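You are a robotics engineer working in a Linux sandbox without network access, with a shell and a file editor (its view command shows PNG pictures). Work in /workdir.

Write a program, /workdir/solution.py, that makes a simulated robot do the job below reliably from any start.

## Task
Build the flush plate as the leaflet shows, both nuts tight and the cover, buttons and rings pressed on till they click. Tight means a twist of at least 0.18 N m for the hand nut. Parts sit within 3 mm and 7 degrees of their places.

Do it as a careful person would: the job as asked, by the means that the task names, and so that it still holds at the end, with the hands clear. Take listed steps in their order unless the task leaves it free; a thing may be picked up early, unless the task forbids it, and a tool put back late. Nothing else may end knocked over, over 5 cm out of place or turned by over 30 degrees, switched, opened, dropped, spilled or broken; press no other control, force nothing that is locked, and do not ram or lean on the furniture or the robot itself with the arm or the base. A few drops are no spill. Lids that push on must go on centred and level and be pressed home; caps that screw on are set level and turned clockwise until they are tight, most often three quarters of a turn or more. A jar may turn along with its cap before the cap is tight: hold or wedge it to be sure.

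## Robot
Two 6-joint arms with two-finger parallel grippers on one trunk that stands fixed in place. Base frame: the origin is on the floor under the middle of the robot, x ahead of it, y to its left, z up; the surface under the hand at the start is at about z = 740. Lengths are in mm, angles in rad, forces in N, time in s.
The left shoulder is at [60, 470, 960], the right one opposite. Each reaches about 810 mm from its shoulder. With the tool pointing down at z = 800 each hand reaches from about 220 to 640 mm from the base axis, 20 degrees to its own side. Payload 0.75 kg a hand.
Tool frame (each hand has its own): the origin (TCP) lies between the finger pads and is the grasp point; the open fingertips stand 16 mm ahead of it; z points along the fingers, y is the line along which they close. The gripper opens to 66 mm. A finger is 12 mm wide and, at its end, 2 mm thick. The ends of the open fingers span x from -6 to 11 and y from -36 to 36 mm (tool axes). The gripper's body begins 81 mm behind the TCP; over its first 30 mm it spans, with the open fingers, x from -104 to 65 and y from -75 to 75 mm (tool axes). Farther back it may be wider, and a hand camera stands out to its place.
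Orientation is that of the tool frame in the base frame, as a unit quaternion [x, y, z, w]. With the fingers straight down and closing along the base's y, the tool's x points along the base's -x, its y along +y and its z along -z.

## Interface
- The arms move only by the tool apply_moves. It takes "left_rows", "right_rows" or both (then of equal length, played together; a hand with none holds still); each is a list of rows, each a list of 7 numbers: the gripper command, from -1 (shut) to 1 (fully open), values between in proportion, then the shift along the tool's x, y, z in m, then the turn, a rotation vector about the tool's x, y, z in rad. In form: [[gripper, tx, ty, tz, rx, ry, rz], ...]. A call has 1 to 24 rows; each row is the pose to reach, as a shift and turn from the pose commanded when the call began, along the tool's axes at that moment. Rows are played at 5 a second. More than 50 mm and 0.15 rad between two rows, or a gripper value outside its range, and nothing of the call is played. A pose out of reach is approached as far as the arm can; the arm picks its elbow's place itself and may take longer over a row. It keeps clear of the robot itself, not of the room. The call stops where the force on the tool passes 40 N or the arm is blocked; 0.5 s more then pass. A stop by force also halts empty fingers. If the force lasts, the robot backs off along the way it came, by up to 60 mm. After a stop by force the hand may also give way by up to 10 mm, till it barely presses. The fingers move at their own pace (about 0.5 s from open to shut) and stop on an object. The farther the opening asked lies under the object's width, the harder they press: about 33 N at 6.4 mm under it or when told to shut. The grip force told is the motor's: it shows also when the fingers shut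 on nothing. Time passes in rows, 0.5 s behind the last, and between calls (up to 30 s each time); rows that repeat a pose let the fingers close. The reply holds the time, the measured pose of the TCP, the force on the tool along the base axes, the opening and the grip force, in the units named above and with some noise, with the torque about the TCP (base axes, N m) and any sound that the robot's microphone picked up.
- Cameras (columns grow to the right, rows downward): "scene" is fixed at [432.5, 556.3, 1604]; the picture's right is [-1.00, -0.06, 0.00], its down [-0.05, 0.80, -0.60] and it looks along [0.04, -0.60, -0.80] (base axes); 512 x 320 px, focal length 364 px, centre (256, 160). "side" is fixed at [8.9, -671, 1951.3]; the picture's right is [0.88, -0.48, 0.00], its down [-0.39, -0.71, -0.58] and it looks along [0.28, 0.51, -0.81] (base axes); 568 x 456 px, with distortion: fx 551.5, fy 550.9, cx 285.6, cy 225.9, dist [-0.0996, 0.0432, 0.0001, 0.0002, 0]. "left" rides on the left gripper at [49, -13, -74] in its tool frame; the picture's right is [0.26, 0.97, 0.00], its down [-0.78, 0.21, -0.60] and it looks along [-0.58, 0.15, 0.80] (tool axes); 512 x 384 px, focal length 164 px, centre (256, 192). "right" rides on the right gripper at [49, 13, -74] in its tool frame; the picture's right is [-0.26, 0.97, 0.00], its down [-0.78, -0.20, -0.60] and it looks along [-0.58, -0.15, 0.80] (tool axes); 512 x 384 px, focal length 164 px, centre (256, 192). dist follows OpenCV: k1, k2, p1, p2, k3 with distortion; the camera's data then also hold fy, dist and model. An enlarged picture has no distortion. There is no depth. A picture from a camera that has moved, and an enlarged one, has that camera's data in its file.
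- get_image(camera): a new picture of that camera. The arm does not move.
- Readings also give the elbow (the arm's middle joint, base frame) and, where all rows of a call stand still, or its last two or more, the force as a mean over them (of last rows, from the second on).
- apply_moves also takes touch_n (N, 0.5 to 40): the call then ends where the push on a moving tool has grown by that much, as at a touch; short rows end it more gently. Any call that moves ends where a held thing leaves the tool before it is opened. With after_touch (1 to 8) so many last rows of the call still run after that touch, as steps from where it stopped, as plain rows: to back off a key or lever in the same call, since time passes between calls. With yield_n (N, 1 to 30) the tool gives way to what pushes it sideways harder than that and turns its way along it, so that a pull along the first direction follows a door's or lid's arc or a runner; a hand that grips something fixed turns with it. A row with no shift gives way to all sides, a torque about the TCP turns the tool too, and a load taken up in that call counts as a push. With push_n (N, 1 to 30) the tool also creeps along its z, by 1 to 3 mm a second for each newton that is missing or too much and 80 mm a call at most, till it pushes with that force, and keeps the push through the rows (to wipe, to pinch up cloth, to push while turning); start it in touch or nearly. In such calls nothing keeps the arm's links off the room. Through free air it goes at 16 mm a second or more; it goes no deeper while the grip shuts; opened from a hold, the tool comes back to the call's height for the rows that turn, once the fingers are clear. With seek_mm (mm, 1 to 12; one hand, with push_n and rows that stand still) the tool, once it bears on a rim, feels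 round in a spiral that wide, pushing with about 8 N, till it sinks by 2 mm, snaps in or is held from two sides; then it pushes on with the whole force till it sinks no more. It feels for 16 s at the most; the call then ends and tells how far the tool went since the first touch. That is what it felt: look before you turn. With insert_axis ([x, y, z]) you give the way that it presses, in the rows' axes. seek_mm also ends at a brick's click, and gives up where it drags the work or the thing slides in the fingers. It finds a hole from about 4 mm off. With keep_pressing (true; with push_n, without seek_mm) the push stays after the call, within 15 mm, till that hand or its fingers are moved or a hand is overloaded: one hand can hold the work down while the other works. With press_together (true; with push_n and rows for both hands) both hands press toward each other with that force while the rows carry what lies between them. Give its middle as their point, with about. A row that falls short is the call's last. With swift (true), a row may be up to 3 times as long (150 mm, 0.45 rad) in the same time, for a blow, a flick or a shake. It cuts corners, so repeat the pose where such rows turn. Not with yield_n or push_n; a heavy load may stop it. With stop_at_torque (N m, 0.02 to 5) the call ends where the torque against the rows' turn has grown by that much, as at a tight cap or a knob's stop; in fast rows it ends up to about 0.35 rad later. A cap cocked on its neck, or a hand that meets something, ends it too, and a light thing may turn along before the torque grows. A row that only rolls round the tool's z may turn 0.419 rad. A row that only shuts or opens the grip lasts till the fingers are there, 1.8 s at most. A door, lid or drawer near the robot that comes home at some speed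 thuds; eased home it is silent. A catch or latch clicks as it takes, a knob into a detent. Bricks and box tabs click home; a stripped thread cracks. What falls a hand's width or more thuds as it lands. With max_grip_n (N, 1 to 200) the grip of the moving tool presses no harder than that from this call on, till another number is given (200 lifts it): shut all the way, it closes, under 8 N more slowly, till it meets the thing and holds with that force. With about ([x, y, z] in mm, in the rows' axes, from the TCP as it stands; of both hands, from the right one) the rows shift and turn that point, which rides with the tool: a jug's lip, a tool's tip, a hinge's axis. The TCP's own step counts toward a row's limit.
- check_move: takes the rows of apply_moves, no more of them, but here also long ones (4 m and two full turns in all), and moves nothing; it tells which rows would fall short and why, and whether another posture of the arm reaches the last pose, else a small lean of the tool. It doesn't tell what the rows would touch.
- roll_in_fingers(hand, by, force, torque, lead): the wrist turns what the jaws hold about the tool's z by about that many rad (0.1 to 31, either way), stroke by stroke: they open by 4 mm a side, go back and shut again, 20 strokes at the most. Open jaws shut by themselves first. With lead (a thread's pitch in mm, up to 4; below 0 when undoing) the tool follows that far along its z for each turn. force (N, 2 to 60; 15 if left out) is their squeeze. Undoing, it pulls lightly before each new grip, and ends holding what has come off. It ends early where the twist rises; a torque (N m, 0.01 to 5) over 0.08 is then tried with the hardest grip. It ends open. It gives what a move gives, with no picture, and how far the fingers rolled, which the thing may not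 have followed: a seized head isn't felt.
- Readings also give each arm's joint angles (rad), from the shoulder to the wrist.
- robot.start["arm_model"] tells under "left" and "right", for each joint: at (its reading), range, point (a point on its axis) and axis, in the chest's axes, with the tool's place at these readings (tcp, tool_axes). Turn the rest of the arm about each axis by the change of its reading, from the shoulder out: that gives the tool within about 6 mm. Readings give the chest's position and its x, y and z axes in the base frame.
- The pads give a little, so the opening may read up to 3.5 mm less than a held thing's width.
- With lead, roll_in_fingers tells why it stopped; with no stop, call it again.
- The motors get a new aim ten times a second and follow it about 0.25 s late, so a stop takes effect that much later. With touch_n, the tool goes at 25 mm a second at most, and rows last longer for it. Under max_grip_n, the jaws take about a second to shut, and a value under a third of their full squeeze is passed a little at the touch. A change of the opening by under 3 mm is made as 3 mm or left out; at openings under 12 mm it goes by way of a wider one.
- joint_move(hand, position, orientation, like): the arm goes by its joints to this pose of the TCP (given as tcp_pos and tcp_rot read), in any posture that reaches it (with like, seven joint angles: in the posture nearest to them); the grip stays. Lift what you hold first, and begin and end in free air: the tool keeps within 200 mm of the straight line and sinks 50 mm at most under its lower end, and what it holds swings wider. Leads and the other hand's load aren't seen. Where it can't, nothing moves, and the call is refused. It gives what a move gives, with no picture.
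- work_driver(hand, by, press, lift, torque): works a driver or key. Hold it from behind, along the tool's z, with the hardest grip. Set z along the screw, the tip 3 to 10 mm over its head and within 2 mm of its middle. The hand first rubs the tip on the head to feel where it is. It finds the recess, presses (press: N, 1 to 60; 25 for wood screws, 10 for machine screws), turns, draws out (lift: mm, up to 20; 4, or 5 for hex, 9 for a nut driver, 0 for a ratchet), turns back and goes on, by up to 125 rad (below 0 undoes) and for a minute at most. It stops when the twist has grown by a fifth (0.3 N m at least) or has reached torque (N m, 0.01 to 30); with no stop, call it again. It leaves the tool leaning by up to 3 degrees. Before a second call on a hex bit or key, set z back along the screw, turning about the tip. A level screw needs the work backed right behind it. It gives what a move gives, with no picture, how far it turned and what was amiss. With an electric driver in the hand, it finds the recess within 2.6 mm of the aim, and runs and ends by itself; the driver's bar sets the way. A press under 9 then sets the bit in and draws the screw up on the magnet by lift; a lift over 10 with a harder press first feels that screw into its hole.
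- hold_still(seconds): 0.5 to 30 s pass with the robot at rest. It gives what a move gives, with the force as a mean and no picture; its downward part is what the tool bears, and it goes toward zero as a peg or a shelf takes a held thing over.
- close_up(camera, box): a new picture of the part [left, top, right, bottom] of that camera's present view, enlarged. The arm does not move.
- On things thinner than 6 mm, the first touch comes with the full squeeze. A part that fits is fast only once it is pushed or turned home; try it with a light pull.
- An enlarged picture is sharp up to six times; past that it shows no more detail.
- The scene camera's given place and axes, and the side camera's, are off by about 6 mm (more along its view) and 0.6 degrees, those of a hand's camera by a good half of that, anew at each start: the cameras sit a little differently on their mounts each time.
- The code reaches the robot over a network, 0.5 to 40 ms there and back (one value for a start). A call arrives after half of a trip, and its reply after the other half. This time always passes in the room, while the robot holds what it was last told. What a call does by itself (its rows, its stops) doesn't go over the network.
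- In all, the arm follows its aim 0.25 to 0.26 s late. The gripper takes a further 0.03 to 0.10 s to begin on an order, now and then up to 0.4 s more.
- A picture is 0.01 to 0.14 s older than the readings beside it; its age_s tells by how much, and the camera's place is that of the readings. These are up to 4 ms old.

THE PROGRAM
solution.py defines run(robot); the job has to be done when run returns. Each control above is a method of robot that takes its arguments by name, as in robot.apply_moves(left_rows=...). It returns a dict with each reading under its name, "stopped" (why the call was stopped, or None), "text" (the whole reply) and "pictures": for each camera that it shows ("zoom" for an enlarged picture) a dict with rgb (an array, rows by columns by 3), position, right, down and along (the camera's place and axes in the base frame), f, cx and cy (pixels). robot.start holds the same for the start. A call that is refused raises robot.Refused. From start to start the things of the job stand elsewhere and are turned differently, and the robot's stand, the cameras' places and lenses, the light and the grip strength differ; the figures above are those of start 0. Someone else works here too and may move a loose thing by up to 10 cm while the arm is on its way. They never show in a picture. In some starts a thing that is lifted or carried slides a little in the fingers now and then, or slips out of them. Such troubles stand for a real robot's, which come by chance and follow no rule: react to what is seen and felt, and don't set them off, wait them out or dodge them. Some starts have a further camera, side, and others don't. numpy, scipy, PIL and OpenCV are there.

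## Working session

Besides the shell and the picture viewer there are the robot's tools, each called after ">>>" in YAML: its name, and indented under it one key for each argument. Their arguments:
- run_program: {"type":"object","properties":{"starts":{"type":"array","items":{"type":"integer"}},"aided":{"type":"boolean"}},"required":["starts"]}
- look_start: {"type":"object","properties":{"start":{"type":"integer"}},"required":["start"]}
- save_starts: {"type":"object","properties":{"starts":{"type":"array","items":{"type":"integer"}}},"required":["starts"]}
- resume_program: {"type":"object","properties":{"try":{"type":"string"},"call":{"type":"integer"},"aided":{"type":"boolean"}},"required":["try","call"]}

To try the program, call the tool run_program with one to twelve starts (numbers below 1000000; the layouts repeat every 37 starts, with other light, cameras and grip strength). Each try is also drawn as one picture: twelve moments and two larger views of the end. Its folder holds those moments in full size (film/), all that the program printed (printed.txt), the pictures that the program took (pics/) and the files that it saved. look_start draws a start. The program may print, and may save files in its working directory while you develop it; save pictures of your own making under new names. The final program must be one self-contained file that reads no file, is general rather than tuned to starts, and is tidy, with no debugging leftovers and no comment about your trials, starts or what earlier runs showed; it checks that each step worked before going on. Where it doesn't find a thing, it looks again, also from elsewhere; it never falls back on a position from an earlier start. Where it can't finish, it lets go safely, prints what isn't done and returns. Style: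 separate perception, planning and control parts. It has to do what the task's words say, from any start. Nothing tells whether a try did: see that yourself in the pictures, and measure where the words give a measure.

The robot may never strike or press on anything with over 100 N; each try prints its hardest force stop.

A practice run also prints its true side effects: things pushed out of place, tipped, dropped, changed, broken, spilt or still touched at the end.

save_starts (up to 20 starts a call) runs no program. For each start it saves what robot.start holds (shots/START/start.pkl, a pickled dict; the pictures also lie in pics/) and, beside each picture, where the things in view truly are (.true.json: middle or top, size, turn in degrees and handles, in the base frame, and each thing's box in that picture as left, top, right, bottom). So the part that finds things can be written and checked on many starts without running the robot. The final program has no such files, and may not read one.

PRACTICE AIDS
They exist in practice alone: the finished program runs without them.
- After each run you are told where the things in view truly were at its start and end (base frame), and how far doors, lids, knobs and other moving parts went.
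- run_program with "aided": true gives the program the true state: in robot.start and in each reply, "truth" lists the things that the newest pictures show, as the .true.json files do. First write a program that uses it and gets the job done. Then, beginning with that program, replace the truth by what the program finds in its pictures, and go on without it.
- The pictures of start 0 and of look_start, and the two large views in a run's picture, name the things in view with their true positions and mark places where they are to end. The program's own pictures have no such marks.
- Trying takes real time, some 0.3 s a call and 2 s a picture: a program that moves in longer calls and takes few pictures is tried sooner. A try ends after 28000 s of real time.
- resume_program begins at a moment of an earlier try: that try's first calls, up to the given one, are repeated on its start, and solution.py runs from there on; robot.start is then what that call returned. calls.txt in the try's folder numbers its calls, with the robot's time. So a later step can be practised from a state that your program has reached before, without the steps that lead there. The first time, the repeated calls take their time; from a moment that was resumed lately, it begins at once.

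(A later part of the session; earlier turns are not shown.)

>>> run_program:
  starts: [24,25,26,27,28,29,30,31]
  aided: false

```text
start 24: the program ran to its end; ended at 1037 s after 813 calls; force stops 0; side effects: none; picture: runs/054_start24/film.png
truly, at the start (base frame, mm): cross brace middle [557.0, 155.0, 764.0], turned -90.0 degrees; red push rod middle [407.0, 31.0, 766.0], turned 176.0 degrees; return spring middle [284.0, -10.0, 756.0], turned -164.0 degrees; blue push rod middle [399.0, 99.0, 766.0], turned -121.0 degrees; return spring middle [283.0, 46.0, 756.0], turned 58.0 degrees; hand nut middle [272.0, 106.0, 757.0], turned 44.0 degrees; large flush button middle [334.0, -279.0, 761.0], turned -150.0 degrees; hand nut middle [361.0, 166.0, 757.0], turned 47.0 degrees; small flush button middle [311.0, -133.0, 761.0], turned -154.0 degrees; cover plate middle [446.0, -319.0, 767.0], turned -90.0 degrees; large trim ring middle [438.0, 184.0, 754.0], turned -119.0 degrees; small trim ring middle [322.0, -381.0, 754.0], turned -90.0 degrees; flush plate leaflet middle [584.0, -155.0, 897.0], turned -90.0 degrees; hand lotion middle [505.0, -480.0, 776.0], turned -90.0 degrees; lip balm tin middle [418.0, -480.0, 750.0], turned -90.0 degrees; guest soap middle [335.0, -480.0, 751.0], turned -90.0 degrees
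truly, at the end (base frame, mm): cross brace middle [424.0, -84.0, 762.0], turned -90.0 degrees; red push rod middle [423.0, -42.0, 774.0], turned 162.0 degrees; return spring middle [423.0, -42.0, 774.0], turned -177.0 degrees; blue push rod middle [423.0, -126.0, 774.0], turned -154.0 degrees; return spring middle [423.0, -126.0, 774.0], turned 45.0 degrees; hand nut middle [465.0, -84.0, 775.0], turned -17.0 degrees; large flush button middle [423.0, -42.0, 793.0], turned -136.0 degrees; hand nut middle [381.0, -84.0, 775.0], turned -3.0 degrees; small flush button middle [423.0, -126.0, 793.0], turned -155.0 degrees; cover plate middle [423.0, -84.0, 777.0], turned -90.0 degrees; large trim ring middle [424.0, -42.0, 796.0], turned -149.0 degrees; small trim ring middle [423.0, -126.0, 796.0], turned -60.0 degrees; guest soap middle [335.0, -480.0, 751.0], turned -90.0 degrees; lip balm tin middle [418.0, -480.0, 750.0], turned -90.0 degrees; hand lotion middle [505.0, -480.0, 776.0], turned -90.0 degrees; green guest tray left inner wall middle [398.0, -562.0, 741.0], turned to -0.0 degrees (shut 90.0, open 0.0)
truly, parts that move: green guest tray left inner wall turns from 90 (shut) to 0 (open) degrees: -0 at the start, -0 to -0 on the way, -0 at the end
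Trying again: the large flush button is not where it was expected.
The flush plate is built.

start 25: the program ran to its end; ended at 1034 s after 759 calls; force stops 0; side effects: none; picture: runs/054_start25/film.png
truly, at the start (base frame, mm): cross brace middle [557.0, 205.0, 764.0], turned -90.0 degrees; red push rod middle [278.0, -43.0, 766.0], turned 66.0 degrees; return spring middle [452.0, 221.0, 756.0], turned 168.0 degrees; blue push rod middle [326.0, 39.0, 766.0], turned 116.0 degrees; return spring middle [363.0, 264.0, 756.0], turned 166.0 degrees; hand nut middle [280.0, 153.0, 757.0], turned -133.0 degrees; large flush button middle [283.0, -102.0, 761.0], turned -1.0 degrees; hand nut middle [266.0, 247.0, 757.0], turned -39.0 degrees; small flush button middle [311.0, -205.0, 761.0], turned -111.0 degrees; cover plate middle [446.0, -269.0, 767.0], turned -90.0 degrees; large trim ring middle [431.0, 126.0, 754.0], turned 15.0 degrees; small trim ring middle [306.0, -311.0, 754.0], turned 66.0 degrees; flush plate leaflet middle [584.0, -105.0, 897.0], turned -90.0 degrees; back plate middle [422.0, -35.0, 769.0], turned -90.0 degrees; flush plate board middle [452.0, -45.0, 749.0], turned -90.0 degrees; guest soap middle [335.0, -430.0, 751.0], turned -90.0 degrees
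truly, at the end (base frame, mm): cross brace middle [419.0, -36.0, 762.0], turned -90.0 degrees; red push rod middle [420.0, 6.0, 774.0], turned 68.0 degrees; return spring middle [420.0, 6.0, 774.0], turned 152.0 degrees; blue push rod middle [419.0, -78.0, 774.0], turned 101.0 degrees; return spring middle [419.0, -79.0, 774.0], turned 92.0 degrees; hand nut middle [462.0, -36.0, 775.0], turned 162.0 degrees; large flush button middle [420.0, 6.0, 793.0], turned -16.0 degrees; hand nut middle [378.0, -36.0, 775.0], turned -86.0 degrees; small flush button middle [419.0, -78.0, 793.0], turned -111.0 degrees; cover plate middle [420.0, -36.0, 777.0], turned -90.0 degrees; large trim ring middle [420.0, 6.0, 796.0], turned 16.0 degrees; small trim ring middle [419.0, -78.0, 796.0], turned 81.0 degrees; guest soap middle [335.0, -430.0, 751.0], turned -90.0 degrees; lip balm tin middle [418.0, -430.0, 750.0], turned -90.0 degrees; green guest tray left inner wall middle [398.0, -512.0, 741.0], turned to -0.0 degrees (shut 90.0, open 0.0); green guest tray left front ear middle [322.0, -558.0, 741.0], turned to -0.0 degrees (shut 90.0, open 0.0)
truly, parts that move: green guest tray left inner wall turns from 90 (shut) to 0 (open) degrees: -0 at the start, -0 to -0 on the way, -0 at the end; green guest tray left front ear turns from 90 (shut) to 0 (open) degrees: -0 at the start, -0 to -0 on the way, -0 at the end
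The flush plate is built.

start 26: the program ran to its end; ended at 1506 s after 1040 calls; force stops 0; side effects: none; picture: runs/054_start26/film.png
truly, at the start (base frame, mm): cross brace middle [707.0, 305.0, 764.0], turned -90.0 degrees; red push rod middle [462.0, 41.0, 766.0], turned -118.0 degrees; return spring middle [448.0, 105.0, 756.0], turned 100.0 degrees; blue push rod middle [519.0, 234.0, 766.0], turned 66.0 degrees; return spring middle [499.0, 378.0, 756.0], turned 17.0 degrees; hand nut middle [475.0, 253.0, 757.0], turned -144.0 degrees; large flush button middle [424.0, -59.0, 761.0], turned 139.0 degrees; hand nut middle [591.0, 372.0, 757.0], turned 126.0 degrees; small flush button middle [447.0, -170.0, 761.0], turned 134.0 degrees; cover plate middle [596.0, -169.0, 767.0], turned -90.0 degrees; large trim ring middle [600.0, 261.0, 754.0], turned -115.0 degrees; small trim ring middle [443.0, -244.0, 754.0], turned -66.0 degrees; back plate middle [572.0, 65.0, 769.0], turned -90.0 degrees; flush plate board middle [602.0, 55.0, 749.0], turned -90.0 degrees; guest soap middle [485.0, -330.0, 751.0], turned -90.0 degrees; flush plate leaflet middle [734.0, -5.0, 897.0], turned -90.0 degrees
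truly, at the end (base frame, mm): cross brace middle [572.0, 65.0, 762.0], turned -90.0 degrees; red push rod middle [571.0, 107.0, 774.0], turned -108.0 degrees; return spring middle [571.0, 107.0, 774.0], turned 116.0 degrees; blue push rod middle [572.0, 23.0, 774.0], turned 35.0 degrees; return spring middle [572.0, 23.0, 774.0], turned -85.0 degrees; hand nut middle [529.0, 65.0, 775.0], turned 167.0 degrees; large flush button middle [424.0, -59.0, 761.0], turned 139.0 degrees; hand nut middle [613.0, 65.0, 775.0], turned 90.0 degrees; small flush button middle [447.0, -170.0, 761.0], turned 134.0 degrees; cover plate middle [596.0, -169.0, 767.0], turned -90.0 degrees; large trim ring middle [600.0, 261.0, 754.0], turned -115.0 degrees; small trim ring middle [443.0, -244.0, 754.0], turned -66.0 degrees; guest soap middle [485.0, -330.0, 751.0], turned -90.0 degrees; green guest tray left front ear middle [472.0, -458.0, 741.0], turned to -0.0 degrees (shut 90.0, open 0.0); green guest tray left inner wall middle [548.0, -412.0, 741.0], turned to -0.0 degrees (shut 90.0, open 0.0); green guest tray left wall top middle [548.0, -435.0, 741.0], turned to -0.0 degrees (shut 90.0, open 0.0)
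truly, parts that move: green guest tray left inner wall turns from 90 (shut) to 0 (open) degrees: -0 at the start, -0 to -0 on the way, -0 at the end; green guest tray left front ear turns from 90 (shut) to 0 (open) degrees: -0 at the start, -0 to -0 on the way, -0 at the end; green guest tray left wall top turns from 90 (shut) to 0 (open) degrees: -0 at the start, -0 to -0 on the way, -0 at the end; green guest tray front wall turns from 90 (shut) to 0 (open) degrees: -0 at the start, -0 to -0 on the way, -0 at the end
Trying again: no hand can take the cover plate as it seems to lie.
Trying again: no hand can take the cover plate as it seems to lie.
Trying again: no hand can take the cover plate as it seems to lie.
Trying again: no hand can take the cover plate as it seems to lie.
Trying again: no hand can take the cover plate as it seems to lie.
Trying again: no hand can take the cover plate as it seems to lie.
Trying again: no hand can take the cover plate as it seems to lie.
Trying again: no hand can take the cover plate as it seems to lie.
Trying again: no hand can take the cover plate as it seems to lie.
Trying again: no hand can take the cover plate as it seems to lie.
Not done: the cover plate could not be fitted. Still to fit: cover plate, large flush button, small flush button, large trim ring, small trim ring.

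start 27: the program ran to its end; ended at 1089 s after 802 calls; force stops 0; side effects: none; picture: runs/054_start27/film.png
truly, at the start (base frame, mm): cross brace middle [557.0, 255.0, 764.0], turned -90.0 degrees; red push rod middle [265.0, 206.0, 766.0], turned -145.0 degrees; return spring middle [343.0, 142.0, 756.0], turned 91.0 degrees; blue push rod middle [401.0, 273.0, 766.0], turned -92.0 degrees; return spring middle [365.0, 279.0, 756.0], turned 160.0 degrees; hand nut middle [268.0, 301.0, 757.0], turned 22.0 degrees; large flush button middle [292.0, -174.0, 761.0], turned -71.0 degrees; hand nut middle [275.0, 133.0, 757.0], turned -58.0 degrees; small flush button middle [296.0, -11.0, 761.0], turned -38.0 degrees; cover plate middle [446.0, -219.0, 767.0], turned -90.0 degrees; large trim ring middle [447.0, 213.0, 754.0], turned -95.0 degrees; small trim ring middle [332.0, -278.0, 754.0], turned -176.0 degrees; flush plate leaflet middle [584.0, -55.0, 897.0], turned -90.0 degrees; back plate middle [422.0, 15.0, 769.0], turned -90.0 degrees; flush plate board middle [452.0, 5.0, 749.0], turned -90.0 degrees; guest soap middle [335.0, -380.0, 751.0], turned -90.0 degrees
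truly, at the end (base frame, mm): cross brace middle [423.0, 16.0, 762.0], turned -90.0 degrees; red push rod middle [422.0, 58.0, 774.0], turned -128.0 degrees; return spring middle [422.0, -26.0, 774.0], turned 76.0 degrees; blue push rod middle [422.0, -26.0, 774.0], turned -110.0 degrees; return spring middle [421.0, 57.0, 774.0], turned 131.0 degrees; hand nut middle [380.0, 16.0, 775.0], turned -24.0 degrees; large flush button middle [422.0, 58.0, 793.0], turned -41.0 degrees; hand nut middle [464.0, 16.0, 775.0], turned -71.0 degrees; small flush button middle [422.0, -26.0, 793.0], turned -53.0 degrees; cover plate middle [422.0, 16.0, 777.0], turned -90.0 degrees; large trim ring middle [422.0, 58.0, 796.0], turned -111.0 degrees; small trim ring middle [422.0, -26.0, 796.0], turned -160.0 degrees; guest soap middle [335.0, -380.0, 751.0], turned -90.0 degrees; lip balm tin middle [418.0, -380.0, 750.0], turned -90.0 degrees; green guest tray left front ear middle [322.0, -508.0, 741.0], turned to -0.0 degrees (shut 90.0, open 0.0); green guest tray left inner wall middle [398.0, -462.0, 741.0], turned to -0.0 degrees (shut 90.0, open 0.0)
truly, parts that move: green guest tray left inner wall turns from 90 (shut) to 0 (open) degrees: -0 at the start, -0 to -0 on the way, -0 at the end; green guest tray left front ear turns from 90 (shut) to 0 (open) degrees: -0 at the start, -0 to -0 on the way, -0 at the end; green guest tray left outer wall turns from 90 (shut) to 0 (open) degrees: 0 at the start, 0 to 0 on the way, 0 at the end
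The flush plate is built.

start 28: the program ran to its end; ended at 1200 s after 889 calls; force stops 0; side effects: none; picture: runs/054_start28/film.png
truly, at the start (base frame, mm): cross brace middle [557.0, 205.0, 764.0], turned -90.0 degrees; red push rod middle [410.0, 165.0, 766.0], turned -163.0 degrees; return spring middle [365.0, 95.0, 756.0], turned -15.0 degrees; blue push rod middle [340.0, 46.0, 766.0], turned 58.0 degrees; return spring middle [275.0, 61.0, 756.0], turned 71.0 degrees; hand nut middle [441.0, 121.0, 757.0], turned 149.0 degrees; large flush button middle [307.0, -233.0, 761.0], turned 176.0 degrees; hand nut middle [355.0, 259.0, 757.0], turned 99.0 degrees; small flush button middle [297.0, -102.0, 761.0], turned 21.0 degrees; cover plate middle [446.0, -269.0, 767.0], turned -90.0 degrees; large trim ring middle [436.0, 226.0, 754.0], turned -160.0 degrees; small trim ring middle [295.0, -321.0, 754.0], turned 127.0 degrees; flush plate leaflet middle [583.0, -105.0, 897.0], turned -90.0 degrees; back plate middle [422.0, -35.0, 769.0], turned -90.0 degrees; flush plate board middle [452.0, -45.0, 749.0], turned -90.0 degrees; guest soap middle [335.0, -430.0, 751.0], turned -90.0 degrees
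truly, at the end (base frame, mm): cross brace middle [420.0, -35.0, 762.0], turned -90.0 degrees; red push rod middle [420.0, 7.0, 774.0], turned -163.0 degrees; return spring middle [421.0, -77.0, 774.0], turned -45.0 degrees; blue push rod middle [420.0, -77.0, 774.0], turned 36.0 degrees; return spring middle [420.0, 7.0, 774.0], turned 90.0 degrees; hand nut middle [462.0, -35.0, 775.0], turned 112.0 degrees; large flush button middle [420.0, 7.0, 793.0], turned 177.0 degrees; hand nut middle [378.0, -34.0, 775.0], turned 41.0 degrees; small flush button middle [420.0, -77.0, 793.0], turned 7.0 degrees; cover plate middle [420.0, -34.0, 777.0], turned -90.0 degrees; large trim ring middle [421.0, 8.0, 796.0], turned -176.0 degrees; small trim ring middle [420.0, -76.0, 796.0], turned 141.0 degrees; guest soap middle [335.0, -430.0, 751.0], turned -90.0 degrees; lip balm tin middle [418.0, -430.0, 750.0], turned -90.0 degrees; green guest tray left inner wall middle [398.0, -512.0, 741.0], turned to -0.0 degrees (shut 90.0, open 0.0); green guest tray left front ear middle [322.0, -558.0, 741.0], turned to -0.0 degrees (shut 90.0, open 0.0)
truly, parts that move: green guest tray left inner wall turns from 90 (shut) to 0 (open) degrees: -0 at the start, -0 to -0 on the way, -0 at the end; green guest tray left front ear turns from 90 (shut) to 0 (open) degrees: -0 at the start, -0 to -0 on the way, -0 at the end
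Trying again: the spring on the blue rod does not go in.
The flush plate is built.

start 29: the program ran to its end; ended at 1055 s after 795 calls; force stops 0; side effects: none; picture: runs/054_start29/film.png
truly, at the start (base frame, mm): cross brace middle [607.0, 305.0, 764.0], turned -90.0 degrees; red push rod middle [337.0, 313.0, 766.0], turned 76.0 degrees; return spring middle [317.0, 380.0, 756.0], turned -64.0 degrees; blue push rod middle [336.0, 68.0, 766.0], turned 55.0 degrees; return spring middle [398.0, 217.0, 756.0], turned 92.0 degrees; hand nut middle [315.0, 199.0, 757.0], turned -110.0 degrees; large flush button middle [363.0, -38.0, 761.0], turned -112.0 degrees; hand nut middle [393.0, 315.0, 757.0], turned 171.0 degrees; small flush button middle [339.0, -158.0, 761.0], turned 6.0 degrees; cover plate middle [496.0, -169.0, 767.0], turned -90.0 degrees; large trim ring middle [492.0, 260.0, 754.0], turned 5.0 degrees; small trim ring middle [372.0, -231.0, 754.0], turned -90.0 degrees; back plate middle [472.0, 65.0, 769.0], turned -90.0 degrees; flush plate board middle [502.0, 55.0, 749.0], turned -90.0 degrees; flush plate leaflet middle [634.0, -5.0, 897.0], turned -90.0 degrees; guest soap middle [385.0, -330.0, 751.0], turned -90.0 degrees
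truly, at the end (base frame, mm): cross brace middle [472.0, 66.0, 762.0], turned -90.0 degrees; red push rod middle [472.0, 108.0, 774.0], turned 59.0 degrees; return spring middle [471.0, 108.0, 774.0], turned -95.0 degrees; blue push rod middle [472.0, 24.0, 774.0], turned 68.0 degrees; return spring middle [471.0, 24.0, 774.0], turned 77.0 degrees; hand nut middle [514.0, 66.0, 775.0], turned -141.0 degrees; large flush button middle [472.0, 108.0, 793.0], turned -112.0 degrees; hand nut middle [430.0, 66.0, 775.0], turned 129.0 degrees; small flush button middle [472.0, 24.0, 793.0], turned 21.0 degrees; cover plate middle [472.0, 66.0, 777.0], turned -90.0 degrees; large trim ring middle [472.0, 108.0, 796.0], turned -10.0 degrees; small trim ring middle [472.0, 24.0, 796.0], turned -90.0 degrees; guest soap middle [385.0, -330.0, 751.0], turned -90.0 degrees; green guest tray left front ear middle [372.0, -458.0, 741.0], turned to -0.0 degrees (shut 90.0, open 0.0); green guest tray left inner wall middle [448.0, -412.0, 741.0], turned to -0.0 degrees (shut 90.0, open 0.0); green guest tray left wall top middle [448.0, -435.0, 741.0], turned to -0.0 degrees (shut 90.0, open 0.0)
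truly, parts that move: green guest tray left inner wall turns from 90 (shut) to 0 (open) degrees: -0 at the start, -0 to -0 on the way, -0 at the end; green guest tray left front ear turns from 90 (shut) to 0 (open) degrees: -0 at the start, -0 to -0 on the way, -0 at the end; green guest tray left wall top turns from 90 (shut) to 0 (open) degrees: -0 at the start, -0 to -0 on the way, -0 at the end
Trying again: the small flush button is not where it was expected.
The flush plate is built.

start 30: the program ran to its end; ended at 951 s after 718 calls; force stops 0; side effects: none; picture: runs/054_start30/film.png
truly, at the start (base frame, mm): cross brace middle [557.0, 305.0, 764.0], turned -90.0 degrees; red push rod middle [288.0, 32.0, 766.0], turned -60.0 degrees; return spring middle [465.0, 357.0, 756.0], turned -140.0 degrees; blue push rod middle [403.0, 325.0, 766.0], turned 120.0 degrees; return spring middle [414.0, 381.0, 756.0], turned 38.0 degrees; hand nut middle [315.0, 271.0, 757.0], turned 109.0 degrees; large flush button middle [282.0, -27.0, 761.0], turned 3.0 degrees; hand nut middle [276.0, 355.0, 757.0], turned 171.0 degrees; small flush button middle [322.0, -158.0, 761.0], turned -90.0 degrees; cover plate middle [426.0, -173.0, 767.0], turned -91.0 degrees; large trim ring middle [467.0, 230.0, 754.0], turned -90.0 degrees; small trim ring middle [279.0, -233.0, 754.0], turned 17.0 degrees; back plate middle [422.0, 65.0, 769.0], turned -90.0 degrees; flush plate leaflet middle [584.0, -5.0, 897.0], turned -90.0 degrees; flush plate board middle [452.0, 55.0, 749.0], turned -90.0 degrees; guest soap middle [335.0, -330.0, 751.0], turned -90.0 degrees
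truly, at the end (base frame, mm): cross brace middle [423.0, 65.0, 762.0], turned -90.0 degrees; red push rod middle [422.0, 106.0, 774.0], turned -45.0 degrees; return spring middle [422.0, 107.0, 774.0], turned -170.0 degrees; blue push rod middle [422.0, 22.0, 774.0], turned 89.0 degrees; return spring middle [422.0, 22.0, 774.0], turned 7.0 degrees; hand nut middle [464.0, 64.0, 775.0], turned 43.0 degrees; large flush button middle [422.0, 106.0, 793.0], turned 19.0 degrees; hand nut middle [380.0, 64.0, 775.0], turned 123.0 degrees; small flush button middle [422.0, 22.0, 793.0], turned -74.0 degrees; cover plate middle [422.0, 64.0, 777.0], turned -90.0 degrees; large trim ring middle [422.0, 106.0, 796.0], turned -150.0 degrees; small trim ring middle [422.0, 22.0, 796.0], turned 62.0 degrees; guest soap middle [335.0, -330.0, 751.0], turned -90.0 degrees; green guest tray left front ear middle [322.0, -458.0, 741.0], turned to -0.0 degrees (shut 90.0, open 0.0); green guest tray left inner wall middle [398.0, -412.0, 741.0], turned to -0.0 degrees (shut 90.0, open 0.0); lip balm tin middle [418.0, -330.0, 750.0], turned -90.0 degrees
truly, parts that move: green guest tray left inner wall turns from 90 (shut) to 0 (open) degrees: -0 at the start, -0 to -0 on the way, -0 at the end; green guest tray left front ear turns from 90 (shut) to 0 (open) degrees: -0 at the start, -0 to -0 on the way, -0 at the end; green guest tray left outer wall turns from 90 (shut) to 0 (open) degrees: 0 at the start, 0 to 0 on the way, 0 at the end
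The flush plate is built.

start 31: the program ran to its end; ended at 1103 s after 816 calls; force stops 0; side effects: none; picture: runs/054_start31/film.png
truly, at the start (base frame, mm): cross brace middle [657.0, 305.0, 764.0], turned -90.0 degrees; red push rod middle [522.0, 365.0, 766.0], turned -18.0 degrees; return spring middle [388.0, 248.0, 756.0], turned 141.0 degrees; blue push rod middle [366.0, 349.0, 766.0], turned -13.0 degrees; return spring middle [429.0, 262.0, 756.0], turned -147.0 degrees; hand nut middle [375.0, 54.0, 757.0], turned 35.0 degrees; large flush button middle [408.0, 119.0, 761.0], turned -79.0 degrees; hand nut middle [561.0, 339.0, 757.0], turned 150.0 degrees; small flush button middle [368.0, -318.0, 752.0], turned -15.0 degrees; cover plate middle [546.0, -169.0, 767.0], turned -90.0 degrees; large trim ring middle [567.0, 230.0, 754.0], turned -90.0 degrees; small trim ring middle [399.0, -44.0, 754.0], turned 5.0 degrees; back plate middle [522.0, 65.0, 769.0], turned -90.0 degrees; flush plate board middle [552.0, 55.0, 749.0], turned -90.0 degrees; guest soap middle [435.0, -330.0, 751.0], turned -90.0 degrees; flush plate leaflet middle [684.0, -5.0, 897.0], turned -90.0 degrees
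truly, at the end (base frame, mm): cross brace middle [520.0, 68.0, 762.0], turned -90.0 degrees; red push rod middle [520.0, 109.0, 774.0], turned -44.0 degrees; return spring middle [520.0, 25.0, 774.0], turned 110.0 degrees; blue push rod middle [520.0, 25.0, 774.0], turned -59.0 degrees; return spring middle [520.0, 109.0, 774.0], turned -159.0 degrees; hand nut middle [478.0, 67.0, 775.0], turned 7.0 degrees; large flush button middle [520.0, 109.0, 793.0], turned -78.0 degrees; hand nut middle [562.0, 67.0, 775.0], turned 82.0 degrees; small flush button middle [520.0, 25.0, 793.0], turned -91.0 degrees; cover plate middle [520.0, 67.0, 777.0], turned -90.0 degrees; large trim ring middle [520.0, 109.0, 796.0], turned -90.0 degrees; small trim ring middle [520.0, 25.0, 796.0], turned 21.0 degrees; guest soap middle [435.0, -330.0, 751.0], turned -90.0 degrees; green guest tray left front ear middle [422.0, -458.0, 741.0], turned to -0.0 degrees (shut 90.0, open 0.0); green guest tray left inner wall middle [498.0, -412.0, 741.0], turned to -0.0 degrees (shut 90.0, open 0.0); green guest tray left wall top middle [498.0, -435.0, 741.0], turned to -0.0 degrees (shut 90.0, open 0.0)
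truly, parts that move: green guest tray left inner wall turns from 90 (shut) to 0 (open) degrees: -0 at the start, -0 to -0 on the way, -0 at the end; green guest tray left front ear turns from 90 (shut) to 0 (open) degrees: -0 at the start, -0 to -0 on the way, -0 at the end; green guest tray left wall top turns from 90 (shut) to 0 (open) degrees: -0 at the start, -0 to -0 on the way, -0 at the end
The flush plate is built.
```

View /workdir/runs/054_start26/film.png

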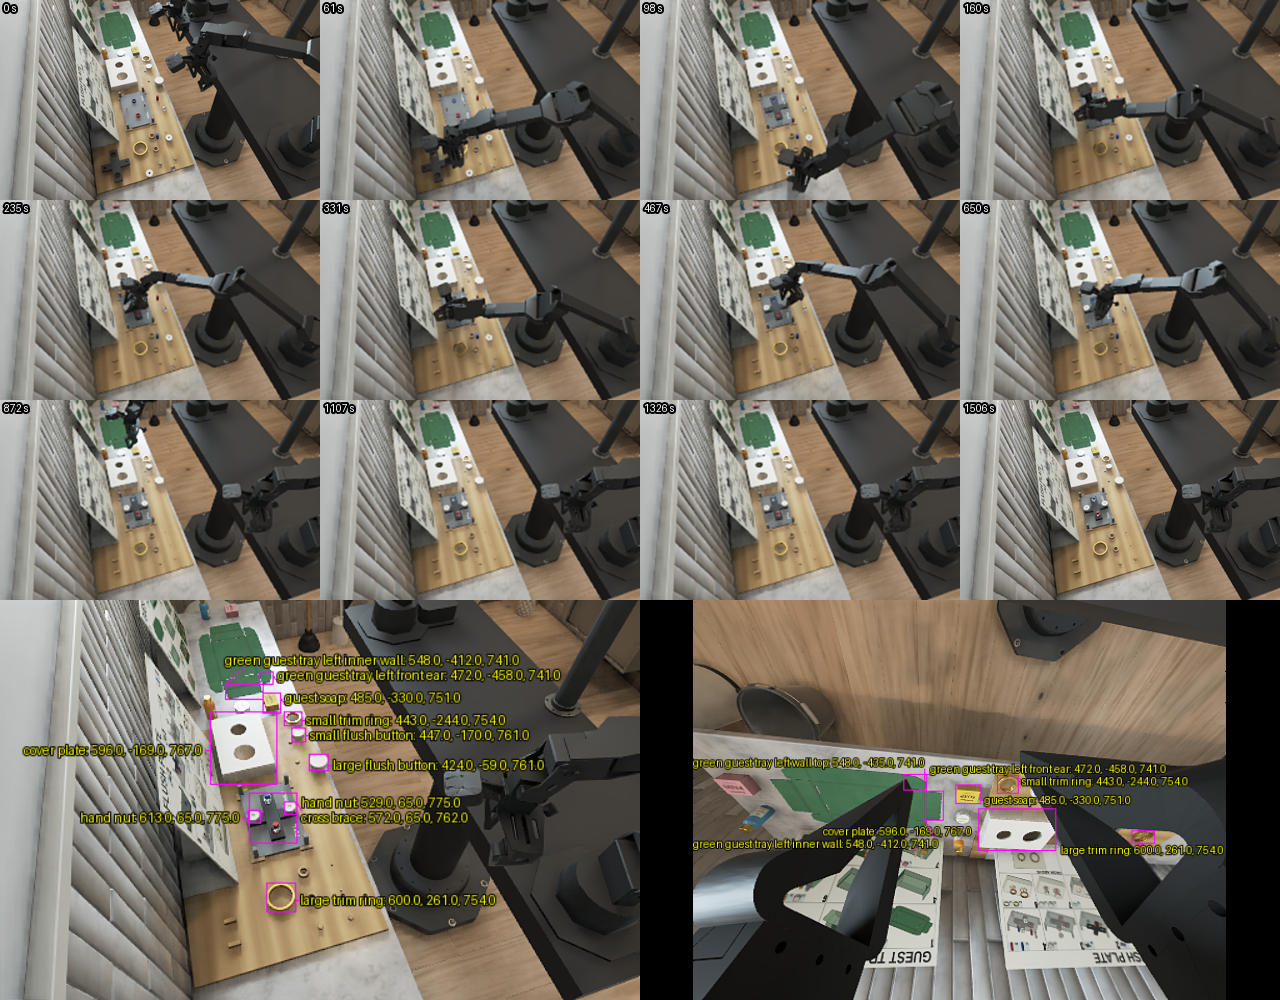

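```bash
cd /workdir; cat src/e_plan.py; cat dev/job.py
```

```text
# ======================================================================================
# Planning
# ======================================================================================

LONGEST_STRETCH = 596.0
NEAREST_WRIST = 200.0  # along the base's x, to stay clear of the trunk
TRAVEL_HEIGHT = 80.0  # of the fingertips and of what they hold
STROKE_STEP = 0.135  # turn round a nut in one row
TRAVEL_STEP = np.array([0.06, 0.06, 0.1, 0.12, 0.12, 0.13])  # of each joint in one row


def pinching(spot, heading, tilt):
    """The tool's pose with the pads over a spot, and the fingertips' lowest edge at its height."""
    rotation = pointing(heading, tilt)
    return frame(spot + Z * (6 * np.cos(tilt) + 5 * abs(np.sin(tilt))) - rotation @ PINCH, rotation)


class Grip:
    """A way to hold a part: the tool's pose in the part's frame, and the width between the pads."""

    def __init__(self, tool, tilt, width, cost):
        self.tool, self.tilt, self.width, self.cost = tool, tilt, width, cost + 2.5 * tilt ** 2
        self.opening = min(width + 14, 66)


def grips(kind, pose):
    """The ways to take a part that has this pose."""
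    found = [Grip(pinching((x, y, kind.tips), heading, tilt), tilt, width, cost)
             for x, y, heading, width, cost in kind.pinches for tilt in np.radians(np.arange(-10, 51, 5))]
    if kind.round and tilt_of(pose) > 0.05:
        waist, along = put(pose, Z * kind.waist), np.arctan2(pose[1, 2], pose[0, 2])
        found += [Grip(inv(pose) @ pinching(waist - Z * depth, heading, tilt), tilt, 2 * kind.radius, 8 / depth)
                  for depth in (7, 4.5, 2) for heading in (along, along + np.pi)
                  for tilt in np.radians(np.arange(-40, 56, 5))]
    return found


def squeezed(kind, hold, tool_in_part):
    """A part's pose in the tool's frame once the pads have centred it, and squared it if it is round."""
    spot = put(hold @ tool_in_part, PINCH)
    askew = turn_of((hold @ tool_in_part)[:3, :3]) * (1, 0, 1) * kind.round
    return nudged(hold, -np.r_[Y * spot[1], askew], spot)


def room_for_tool(poses, gap, bodies):
    """The least room that the hand has at these poses, after an allowance that grows up the hand."""
    local = tool_points(gap)
    allowance = 0.07 * norm(local - PINCH, axis=1).clip(10, 150) - 0.7
    points = np.vstack([put(pose, local) for pose in poses])
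    return (clearance(points, bodies).reshape(len(poses), -1) - allowance).min()


def points_down(tool):
    return tool[2, 2] < -0.45


def stretch_strain(stretch):
    return np.where((stretch > 200) & (stretch < LONGEST_STRETCH), (np.maximum(stretch - 545, 0) / 42) ** 2, np.inf)


def strain(calibration, tool, force=0.0):
    """How hard it is for an arm to work at a pose, pressing down; infinite where it cannot."""
    link, in_base = calibration.link, inv(calibration.base) @ tool
    cost = float(stretch_strain(link.stretch(in_base))) if points_down(tool) else np.inf
    if np.isinf(cost) or put(in_base, -Z * link.hand)[0] < NEAREST_WRIST:
        return np.inf
    q = calibration.true_joints(tool) - calibration.values[4:10]
    q[1] += 0.0025 * force
    if (q < link.low + 0.06).any() or (q > link.high - 0.03).any() or abs(q[3]) > 1.5 or q[4] < 0.25:
        return np.inf
    return cost + 0.15 * q[3] ** 2 + 0.12 * q[5] ** 2


def best_tool(calibration, tools, gap, bodies, limit=np.inf, force=0.0):
    """The cost and the best of some tool poses, each of which is to be reached from above."""
    best = limit, None
    for cost, k in sorted((strain(calibration, tool, force), k) for k, tool in enumerate(tools)):
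        if cost >= best[0]:
            break
        room = room_for_tool([raised(tools[k], height) for height in (0, 12, 30)], gap, bodies)
        cost += 2 * max(0, 1 - room / 2) ** 2
        if room > 0 and cost < best[0]:
            best = cost, tools[k]
    return best if best[1] is not None else (np.inf, None)


def spun(kind, pose, tool_in_part):
    """The tool poses for all the turns of a part that come to the same."""
    return [pose @ level(0, 0, 0, spin) @ tool_in_part for spin in kind.spins]


class Move:
    """One arm takes a part from `source` with a grip, at the tool pose `take`, and sets it down at `place`."""

    def __init__(self, arm, grip, source, take, place, cost):
        self.arm, self.grip, self.source, self.take, self.place, self.cost = arm, grip, source, take, place, cost


def plan_move(arms, kind, source, targets, bodies):
    """The best move of a part from one pose to any of some others, or None."""
    options = []
    for arm in arms:
        for grip in grips(kind, source):
            ends = [[tool for pose in poses for tool in spun(kind, pose, grip.tool)] for poses in ([source], targets)]
            least = grip.cost + sum(min(strain(arm.calibration, tool) for tool in tools) for tools in ends)
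            options.append((least, len(options), arm, grip, ends))
    best = None
    for least, _, arm, grip, (takes, sets) in sorted(options):
        if least >= (best.cost if best else np.inf):
            break
        take_cost, take = best_tool(arm.calibration, takes, grip.opening, bodies + [Body(kind.shape, source)])
        if take is not None:
            set_cost, tool = best_tool(arm.calibration, sets, grip.width + 8, bodies)
            if grip.cost + take_cost + set_cost < (best.cost if best else np.inf):
                best = Move(arm, grip, source, take, tool @ inv(grip.tool), grip.cost + take_cost + set_cost)
    return best


def plan_direct(arms, kind, source, target, bodies):
    return plan_move(arms, kind, source, [target], bodies)


def free_places(kind, bodies):
    """Poses in which a part can stand on the board or on the back plate, and a cost for each."""
    cells, spots = grid(BOARD[0] - 100, BOARD[1] + 100, 2), grid(BOARD[0] + 36, BOARD[1] - 36, 8).reshape(-1, 2)
    heights, around = relief(cells, bodies), grid([-kind.radius] * 2, [kind.radius] * 2, 3).reshape(-1, 2)
    solids = [around[kind.shape.distance(np.c_[around, np.full(len(around), z)]) <= 0] for z in (1, kind.height - 4)]
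    places, costs = [], []
    for floor in (0, PLATE_TOP):
        rooms = [2 * distance_transform_edt(heights < floor + z) - 1 for z in (1, 30 if kind is COVER else 1)]
        for yaw in np.arange(0, 2 * np.pi / len(kind.spins) - 0.01, np.pi / 12):
            under = [tuple(np.round((spots.T[:, :, None] + (turn(Z * yaw)[:2, :2] @ solid.T)[:, None]
                                     - cells[0, 0, :, None, None]) / 2).astype(int)) for solid in solids]
            room = np.minimum(*[room[covered].min(1) for room, covered in zip(rooms, under)])
            free = (room > 2.5) & ((heights[under[0]] > floor - 1).mean(1) > 0.75)
            places += [level(x, y, floor, yaw) for x, y in spots[free]]
            costs += list(1.5 * np.maximum(0, 1 - room[free] / 14))
    return np.array(places).reshape(-1, 4, 4), np.array(costs)


def plan_relay(arms, kind, source, target, bodies):
    """A move to a free place from which the part can be taken on to its target, or None."""
    places, crowding = free_places(kind, bodies)
    costs = crowding.copy()
    for end in (source, target):
        least = np.full(len(places), np.inf)
        for arm in arms:
            for grip in (grip for grip in grips(kind, end) if points_down(grip.tool)):
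                cost = grip.cost + best_tool(arm.calibration, spun(kind, end, grip.tool), grip.opening, bodies)[0]
                if np.isfinite(cost):
                    tools = spun(kind, inv(arm.calibration.base) @ places, grip.tool)
                    least = np.minimum(least, cost + stretch_strain(arm.link.stretch(np.array(tools))).min(0))
        costs += least
    relays = []
    for _ in range(30):
        if len(relays) >= 4 or not np.isfinite(costs).any():
            break
        place, extra = places[costs.argmin()], crowding[costs.argmin()]
        costs[(norm(places[:, :3, 3] - place[:3, 3], axis=1) < 20) & (places[:, :3, 0] @ place[:3, 0] > 0.99)] = np.inf
        first = plan_direct(arms, kind, source, place, bodies)
        second = first and plan_direct(arms, kind, place, target, bodies)
        if second:
            first.cost += second.cost + extra
            relays.append(first)
    return min(relays, key=lambda move: move.cost, default=None)


def plan_aside(arms, kind, source, bodies):
    """A move to a roomy place on the board near by, or None."""
    places, costs = free_places(kind, bodies)
    costs += norm(places[:, :3, 3] - source[:3, 3], axis=1) / 200 + places[:, 2, 3]
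    return plan_move(arms, kind, source, places[np.argsort(costs)[:12:3]], bodies)


def plan_righting(arms, kind, source, target, bodies):
    """A move that leaves a toppled part on a roomy place, as near to standing as can be, or None."""
    places, crowding = free_places(kind, bodies)
    spots = []
    for place in places[np.argsort(crowding + norm(places[:, :2, 3] - (-110, 0), axis=1) / 600 + places[:, 2, 3])]:
        if len(spots) < 4 and all(norm(place[:3, 3] - spot[:3, 3]) > 80 for spot in spots):
            spots.append(place)
    for tilt in np.radians((15, 45, 70, 80, 90, 100)):
        if tilt < tilt_of(source) + 0.2:
            targets = [raised(spot, 2) @ kind.grounded(k * np.pi / 6, tilt) for spot in spots for k in range(12)]
            if move := plan_move(arms, kind, source, targets, bodies):
                return move
    return None


def plan_rest(arm, bodies):
    """A free place near by on which an arm can set down what it holds, as level as its hold allows."""
    kind, hinge = arm.load.kind, arm.hold[1, :3]
    places, crowding = free_places(kind, bodies)
    for height, lean in [(3, 0)] + [(8, lean) for lean in (0, 20, -20, 45, -45, 70, -70, 90, -90, 135, -135, 180)]:
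        tools = np.array(spun(kind, places, raised(kind.grounded(0, np.radians(lean), hinge), height) @ inv(arm.hold)))
        costs = stretch_strain(arm.link.stretch(inv(arm.calibration.base) @ tools)).min(0)
        for k in np.argsort(costs + crowding + norm(places[:, :3, 3] - arm.pose[:3, 3], axis=1) / 200)[:120:3]:
            tool = best_tool(arm.calibration, tools[:, k], arm.gap + 8, bodies)[1]
            if tool is not None:
                return raised(tool @ arm.hold, -height)
    return places[crowding.argmin()]


def within_reach(calibration, pose, stretch=585):
    """The pose, drawn toward the shoulder as far as the arm would be stretched more than that."""
    wrist = pose[:3, 3] - pose[:3, 2] * calibration.link.hand - put(calibration.base, calibration.link.shoulder)
    return shifted(pose, -unit(wrist) * max(0, norm(wrist) - stretch))


def route(calibration, start, goal, points, bodies):
    """Joint postures that take the hand up, across and down. `points` ride with the tool."""
    def room(postures):
        return [clearance(put(calibration.tool(q), points), bodies).min() for q in postures]

    ends = [within_reach(calibration, raised(pose, max(0, TRAVEL_HEIGHT - put(pose, points)[:, 2].min())), 592)
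            for pose in (start, goal)]
    best = None
    for back in (0, 30, 60, 100, 150):
        aside = [within_reach(calibration, shifted(end, (-back, 0, back / 3))) for end in ends] if back else []
        stops = [calibration.joints(pose, 1) for pose in (start, ends[0], *aside, ends[1], goal)]
        legs = [np.linspace(a, b, int(np.abs((b - a) / TRAVEL_STEP).max()) + 2)[1:] for a, b in zip(stops, stops[1:])]
        lack = min(25, *room([stops[1], stops[-2]])) - min(room(np.vstack(legs[1:-1])))
        if best is None or lack < best[0]:
            best = lack, np.vstack(legs)
        if lack < 3:
            break
    return best[1]


def plan_strokes(arm, nut, bodies):
    """The cost and the tool poses of the best clockwise stroke round a nut at this pose."""
    shoulder = put(arm.calibration.base, arm.link.shoulder)
    headings = np.arctan2(*(nut[:3, 3] - shoulder)[1::-1]) - np.arange(-12, 13) * STROKE_STEP
    best = np.inf, None
    for tilt in np.radians(np.arange(0, 51, 5)):
        tools = [pinching(put(nut, Z * NUT.tips), heading, tilt) for heading in headings]
        strains = np.array([strain(arm.calibration, tool) for tool in tools])
        for k in np.flatnonzero(np.isfinite(strains)):
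            if room_for_tool([tools[k]], 2 * NUT.radius + 14, bodies) < 0.5:
                strains[k] = np.inf
        for first in range(len(tools)):
            for last in range(first + 5, len(tools) + 1):
                cost = 40 / (last - first - 1) + 4 * tilt ** 2 + strains[first:last].max()
                if cost < best[0]:
                    best = cost, tools[first:last]
    return best


def view_pose(arm, target, bodies, distance=250, lean=0.8, aside=0.0):
    """A pose of the tool, leaning away from the shoulder, that has a point in the upper half of
    the camera's picture, which the fingers leave free."""
    target, calibration = np.array(target, float), arm.calibration
    heading = np.arctan2(*(target - put(calibration.base, arm.link.shoulder))[1::-1])
    rotation = pointing(heading + aside, lean)
    camera = rotation @ calibration.camera_in_tool[:3]
    pose = frame(target - camera[:, :3] @ unit((0, -0.5, 1)) * distance - camera[:, 3], rotation)
    while room_for_tool([within_reach(calibration, pose)], arm.OPEN, bodies) < 25:
        pose = shifted(pose, (-10, 0, 3))
    return within_reach(calibration, pose)


def parking_pose(arm):
    side = np.sign(arm.link.shoulder[1])
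    return arm.calibration.base @ frame(arm.link.shoulder + (220, -90 * side, 40), pointing(-0.4 * side, 0.1))


def plan_press(arms, spot, gap, bodies):
    """The arm and the tool's pose with which the fingertips best press down on a spot."""
    best = np.inf, None, None
    for arm in arms:
        for tilt in np.radians(np.arange(5, 51, 5)):
            rotations = [pointing(heading, tilt) for heading in np.arange(24) * np.pi / 12]
            tools = [frame(spot + 3 * Z - rotation @ TIP, rotation) for rotation in rotations]
            cost, tool = best_tool(arm.calibration, tools, gap, bodies, force=30)
            if cost + 4 * tilt ** 2 < best[0]:
                best = cost + 4 * tilt ** 2, arm, raised(tool, -3)
    return best[1:]
"""dev wrappers: prints, pictures, truth"""
from harness import *
import functools,traceback
B=Builder
NOW={'show':True}
def say(s,*a): print('[%d]'%s.robot.n,*a)
def tell(s,p,at=None):
    if not hasattr(s.robot,'last_truth') or getattr(s,'o',None) is None: return
    c=[t for t in s.robot.last_truth if t['name']==TRUTH.get(p.name,p.name)]; at=p.seat[:3,3] if at is None else at
    if c:
        t=min(c,key=lambda t:norm(t['centre']-s.o-at)); print('     truth',p.name,t['centre']-s.o,'yaw',t['yaw'],'tilt',t['tilt'],np.array(t['foot_top_z'])-749)
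def show(s,a,pic,tag,extra=()):
    if not NOW['show']: return
    im=draw(pic,s.scene.things()+s.scene.hand(a)+list(extra),scale=1.5 if pic.size[0]<700 else 1,spacing=6,im=None if pic.size[0]>=700 else None) if 0 else draw(pic,s.scene.things()+s.scene.hand(a)+list(extra),scale=2 if pic.size[0]<700 else 1,spacing=6)
    cv2.imwrite('v%04d_%s.jpg'%(s.robot.n,tag),im[...,::-1])
def wrapm(cls,name):
    def deco(f):
        orig=getattr(cls,name)
        setattr(cls,name,lambda s,*a,**k:f(orig,s,*a,**k))
    return deco
@wrapm(Arm,'_read')
def _(o,s,r):
    o(s,r)
    if r.get('stopped'): print('   STOP',r['stopped'],'F',s.force,'T',r[s.side+'_ft_torque'])
    if r.get('heard'): print('   HEARD',repr(r['heard']))
@wrapm(Scene,'locate')
def _(o,s,a,pics,close=False):
    MS.clear(); o(s,a,pics,close); NOW['pics']=pics; m=max(MS,key=lambda m:m.share)
    if m.share<.5 or norm(m.step[:3])>3 or close: print('      locate',a.side,m.step*MR,'share %.2f n %d'%(m.share,m.count),'tries',len(MS))
    MS.clear()
MS=[]
@wrapm(Match,'__init__')
def _(o,s,*a,**k):
    o(s,*a,**k); MS.append(s); del MS[:-12]; s.count=0
@wrapm(Scene,'match_part')
def _(o,s,pics,p,*r,**k):
    m=o(s,pics,p,*r,**k); NOW['m']=m; return m
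@wrapm(Scene,'match_load')
def _(o,s,*r,**k):
    m=o(s,*r,**k); NOW['m']=m; return m
@wrapm(Scene,'locate_by_load')
def _(o,s,a,pics):
    o(s,a,pics); m=MS[-1]; print('      watch',m.step*MR,'share %.2f n %d'%(m.share,m.count),'sd',np.sqrt(np.diag(m.cov_after))*MR)
    if NOW['show']: cv2.imwrite('v%04d_watch.jpg'%a.robot.n,draw(pics[0],s.things()+s.hand(a),scale=2,spacing=6)[...,::-1])
    return m
@wrapm(Scene,'search')
def _(o,s,pics,kind,toppled=False,*r,**k):
    t=time.process_time(); f=o(s,pics,kind,toppled,*r,**k)
    print('    search',[n for n,v in KINDS.items() if v is kind][0],'toppled' if toppled else '','%.1fs'%(time.process_time()-t),' | '.join('%.2f %s t%.0f'%(e,np.round(p[:3,3]).astype(int),np.degrees(tilt_of(p))) for e,p in f[:3])); return f
@wrapm(Part,'lose')
def _(o,s,*r): print('   LOSE',s.name); o(s,*r)
@wrapm(B,'see_part')
def _(o,s,a,p,*r,**k):
    try: return o(s,a,p,*r,**k)
    finally:
        m=NOW['m']; say(s,'  part',p.name,m.step*MR,'share %.2f n %d'%(m.share,m.count),None if p.pose is None else p.pose[:3,3]); show(s,a,NOW['pics'][1],'part')
        if p.pose is not None: tell(s,p,p.pose[:3,3])
@wrapm(B,'see_load')
def _(o,s,a,*r,**k):
    o(s,a,*r,**k); m=NOW['m']; A=np.kron(np.eye(2),a.pose[:3,:3]); P=a.pose@a.hold
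    say(s,'  held',A.T@m.step*MR,'share %.2f n %d'%(m.share,m.count),'at',P[:3,3],'axis',P[:2,2]*1e3,'gap',a.gap); show(s,a,m.pictures[0],'held')
    if a.load.kind is COVER: print('     believed',put(P,Z*18.5)); tell(s,a.load); print('     plate',[np.array(t['centre'])-s.o for t in getattr(s.robot,'last_truth',[]) if t['name']=='back plate'])
@wrapm(B,'line_up')
def _(o,s,a,g,pt,*r,**k):
    n=s.robot.n; o(s,a,g,pt,*r,**k); h,e=a.miss(g,pt); say(s,'    up %d h %.1f'%(s.robot.n-n,h),e*MR)
@wrapm(B,'lower')
def _(o,s,a,g,pt,*r,**k):
    n=s.robot.n; h=o(s,a,g,pt,*r,**k); say(s,'    low %d h %.1f'%(s.robot.n-n,h),a.miss(raised(g,h),pt)[1]*MR,'Fz',a.force[2]); return h
@wrapm(Arm,'rub')
def _(o,s,g,pt,w,*r,**k):
    x=o(s,g,pt,w,*r,**k); print('        rub',w,'h %.1f'%s.miss(g,pt)[0],'Fz',s.force[2]); return x
@wrapm(B,'take')
def _(o,s,p,m):
    say(s,'TAKE',p.name,m.arm.side,'tilt',round(np.degrees(m.grip.tilt)),'w',m.grip.width,'cost %.1f'%m.cost,'from',p.pose[:3,3],'to',m.place[:3,3]); o(s,p,m)
@wrapm(B,'stroke')
def _(o,s,a,tools,back,tw):
    r=o(s,a,tools,back,tw); c=[c for c in s.robot.calls[-4:] if 'stop_at_torque' in c[1]][-1][2]
    say(s,'    stroke %.2f'%r[0],r[1],'gap',c[a.side+'_finger_gap'],'Tz',c[a.side+'_ft_torque'][2],'Fz',c[a.side+'_force'][2],'back',a.miss(back[0],PINCH)[0].round(1)); return r
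@wrapm(B,'tighten')
def _(o,s,n):
    dump(s,'tighten '+n.name); say(s,'TIGHTEN',n.name)
    if NOW.get('skip'): return
    o(s,n)
@wrapm(B,'press')
def _(o,s,p): say(s,'PRESS',p.name); o(s,p)
@wrapm(B,'coax')
def _(o,s,p): say(s,'COAX',p.name,p.pose[:3,3],'axis',p.pose[:2,2]*1e3); o(s,p)
@wrapm(Arm,'fix_aim')
def _(o,s):
    p=s.pose; o(s); print('   fix_aim',s.side,s.aim_known,step_between(p,s.pose)*MR)
@wrapm(B,'survey')
def _(o,s,*a):
    say(s,'SURVEY',*a); pics=o(s,*a)
    if pics and NOW['show']: sheet([draw(p,s.scene.things(),scale=1,spacing=8) for p in pics],'v%04d_survey.jpg'%s.robot.n,cols=3,w=640,h=480)
    return pics
@wrapm(B,'look_closer')
def _(o,s,*a):
    say(s,'CLOSER',*a); pics=o(s,*a)
    if NOW['show']: sheet([draw(p,s.scene.things(),scale=1,spacing=8) for p in pics],'v%04d_closer.jpg'%s.robot.n,cols=3,w=512,h=384)
    return pics
@wrapm(Scene,'evidence')
def _(o,s,pics,kind,pose,bodies):
    r=o(s,pics,kind,pose,bodies)
    if NOW.get('insp'): print('    evidence',[n for n,v in KINDS.items() if v is kind][0],pose[:3,3],'%.2f'%(r[0] or -1),r[1][:3,3])
    return r
@wrapm(B,'inspect')
def _(o,s,parts):
    if parts[0].kind is BRACE and s.scene.parts[7].seated: return True
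    dump(s,'inspect'); say(s,'INSPECT'); NOW['insp']=1; r=o(s,parts); NOW['insp']=0; return r
@wrapm(Arm,'follow')
def _(o,s,postures,*r,**k):
    drops=NOW.get('drops',{})
    if s.load and drops.get(s.load.name) and len(postures)>8 and k.get('rest')==1:
        drops[s.load.name]-=1; rng=NOW['rng']; n=int(len(postures)*rng.uniform(.15,.85)); postures=list(postures)
        o(s,postures[:n]); print('   DROP',s.load.name,(s.pose@s.hold)[:3,3]); s.opening=min(66,s.gap+14); o(s,postures[n:n+2]); s.set_gap(0); s.stopped='dropped'
        return False
    return o(s,postures,*r,**k)
@wrapm(B,'fit')
def _(o,s,p):
    if p.seated: return
    if NOW.get('until')==p.name: raise KeyboardInterrupt
    dump(s,'fit '+p.name); say(s,'FIT',p.name,'cpu %.0f'%time.process_time(),time.strftime('%H:%M:%S'),'clock',s.robot.calls[-1][2].get('clock'))
    if not NOW.get('goon'): return o(s,p)
    try: o(s,p)
    except Lost as e: print('Not done (going on):',e)
def byname(s): return {p.name:p for p in s.scene.parts}
def go(robot,run=None,ck=None,first=None,**opt):
    NOW.update(opt); NOW['rng']=np.random.default_rng(int(abs(robot.start['left_tcp_pos'][0]*10))+opt.get('seed',0)); out=sys.stdout; sys.stdout=open('o.txt','w',buffering=1)
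    if run:
        s=restore(robot,run,ck); s.get_bearings=lambda:None; B.get_bearings=lambda s:None; del s.get_bearings
    else:
        s=B(Log(robot)); s.o=origin(robot.start['truth']) if robot.start.get('truth') else None
    try:
        if first: first(s)
        s.build()
    except KeyboardInterrupt: pass
    except Exception: traceback.print_exc(file=sys.stdout); traceback.print_exc(file=out)
    s.robot.save(); sys.stdout.flush(); sys.stdout=out
    print(''.join(l[:90].strip()+'; ' for l in open('o.txt') if any(k in l for k in ('Not done','is built'))),'calls',s.robot.n,'MB',__import__('resource').getrusage(0).ru_maxrss//1024)
def from_truth(s,T,parts):
    T=list(T)
    for p in parts:
        c=[t for t in T if t['name']==TRUTH.get(p.name,p.name)]
        if p.pose is not None: c.sort(key=lambda t:norm(t['centre'][:2]-s.o[:2]-p.pose[:2,3]))
        if not c: print('no truth for',p.name); continue
        t=c[0]; T.remove(t)
        p.pose=level(t['centre'][0]-s.o[0],t['centre'][1]-s.o[1],t['foot_top_z'][0]-749,0 if p.kind.round else np.radians(t['yaw']+90))
```

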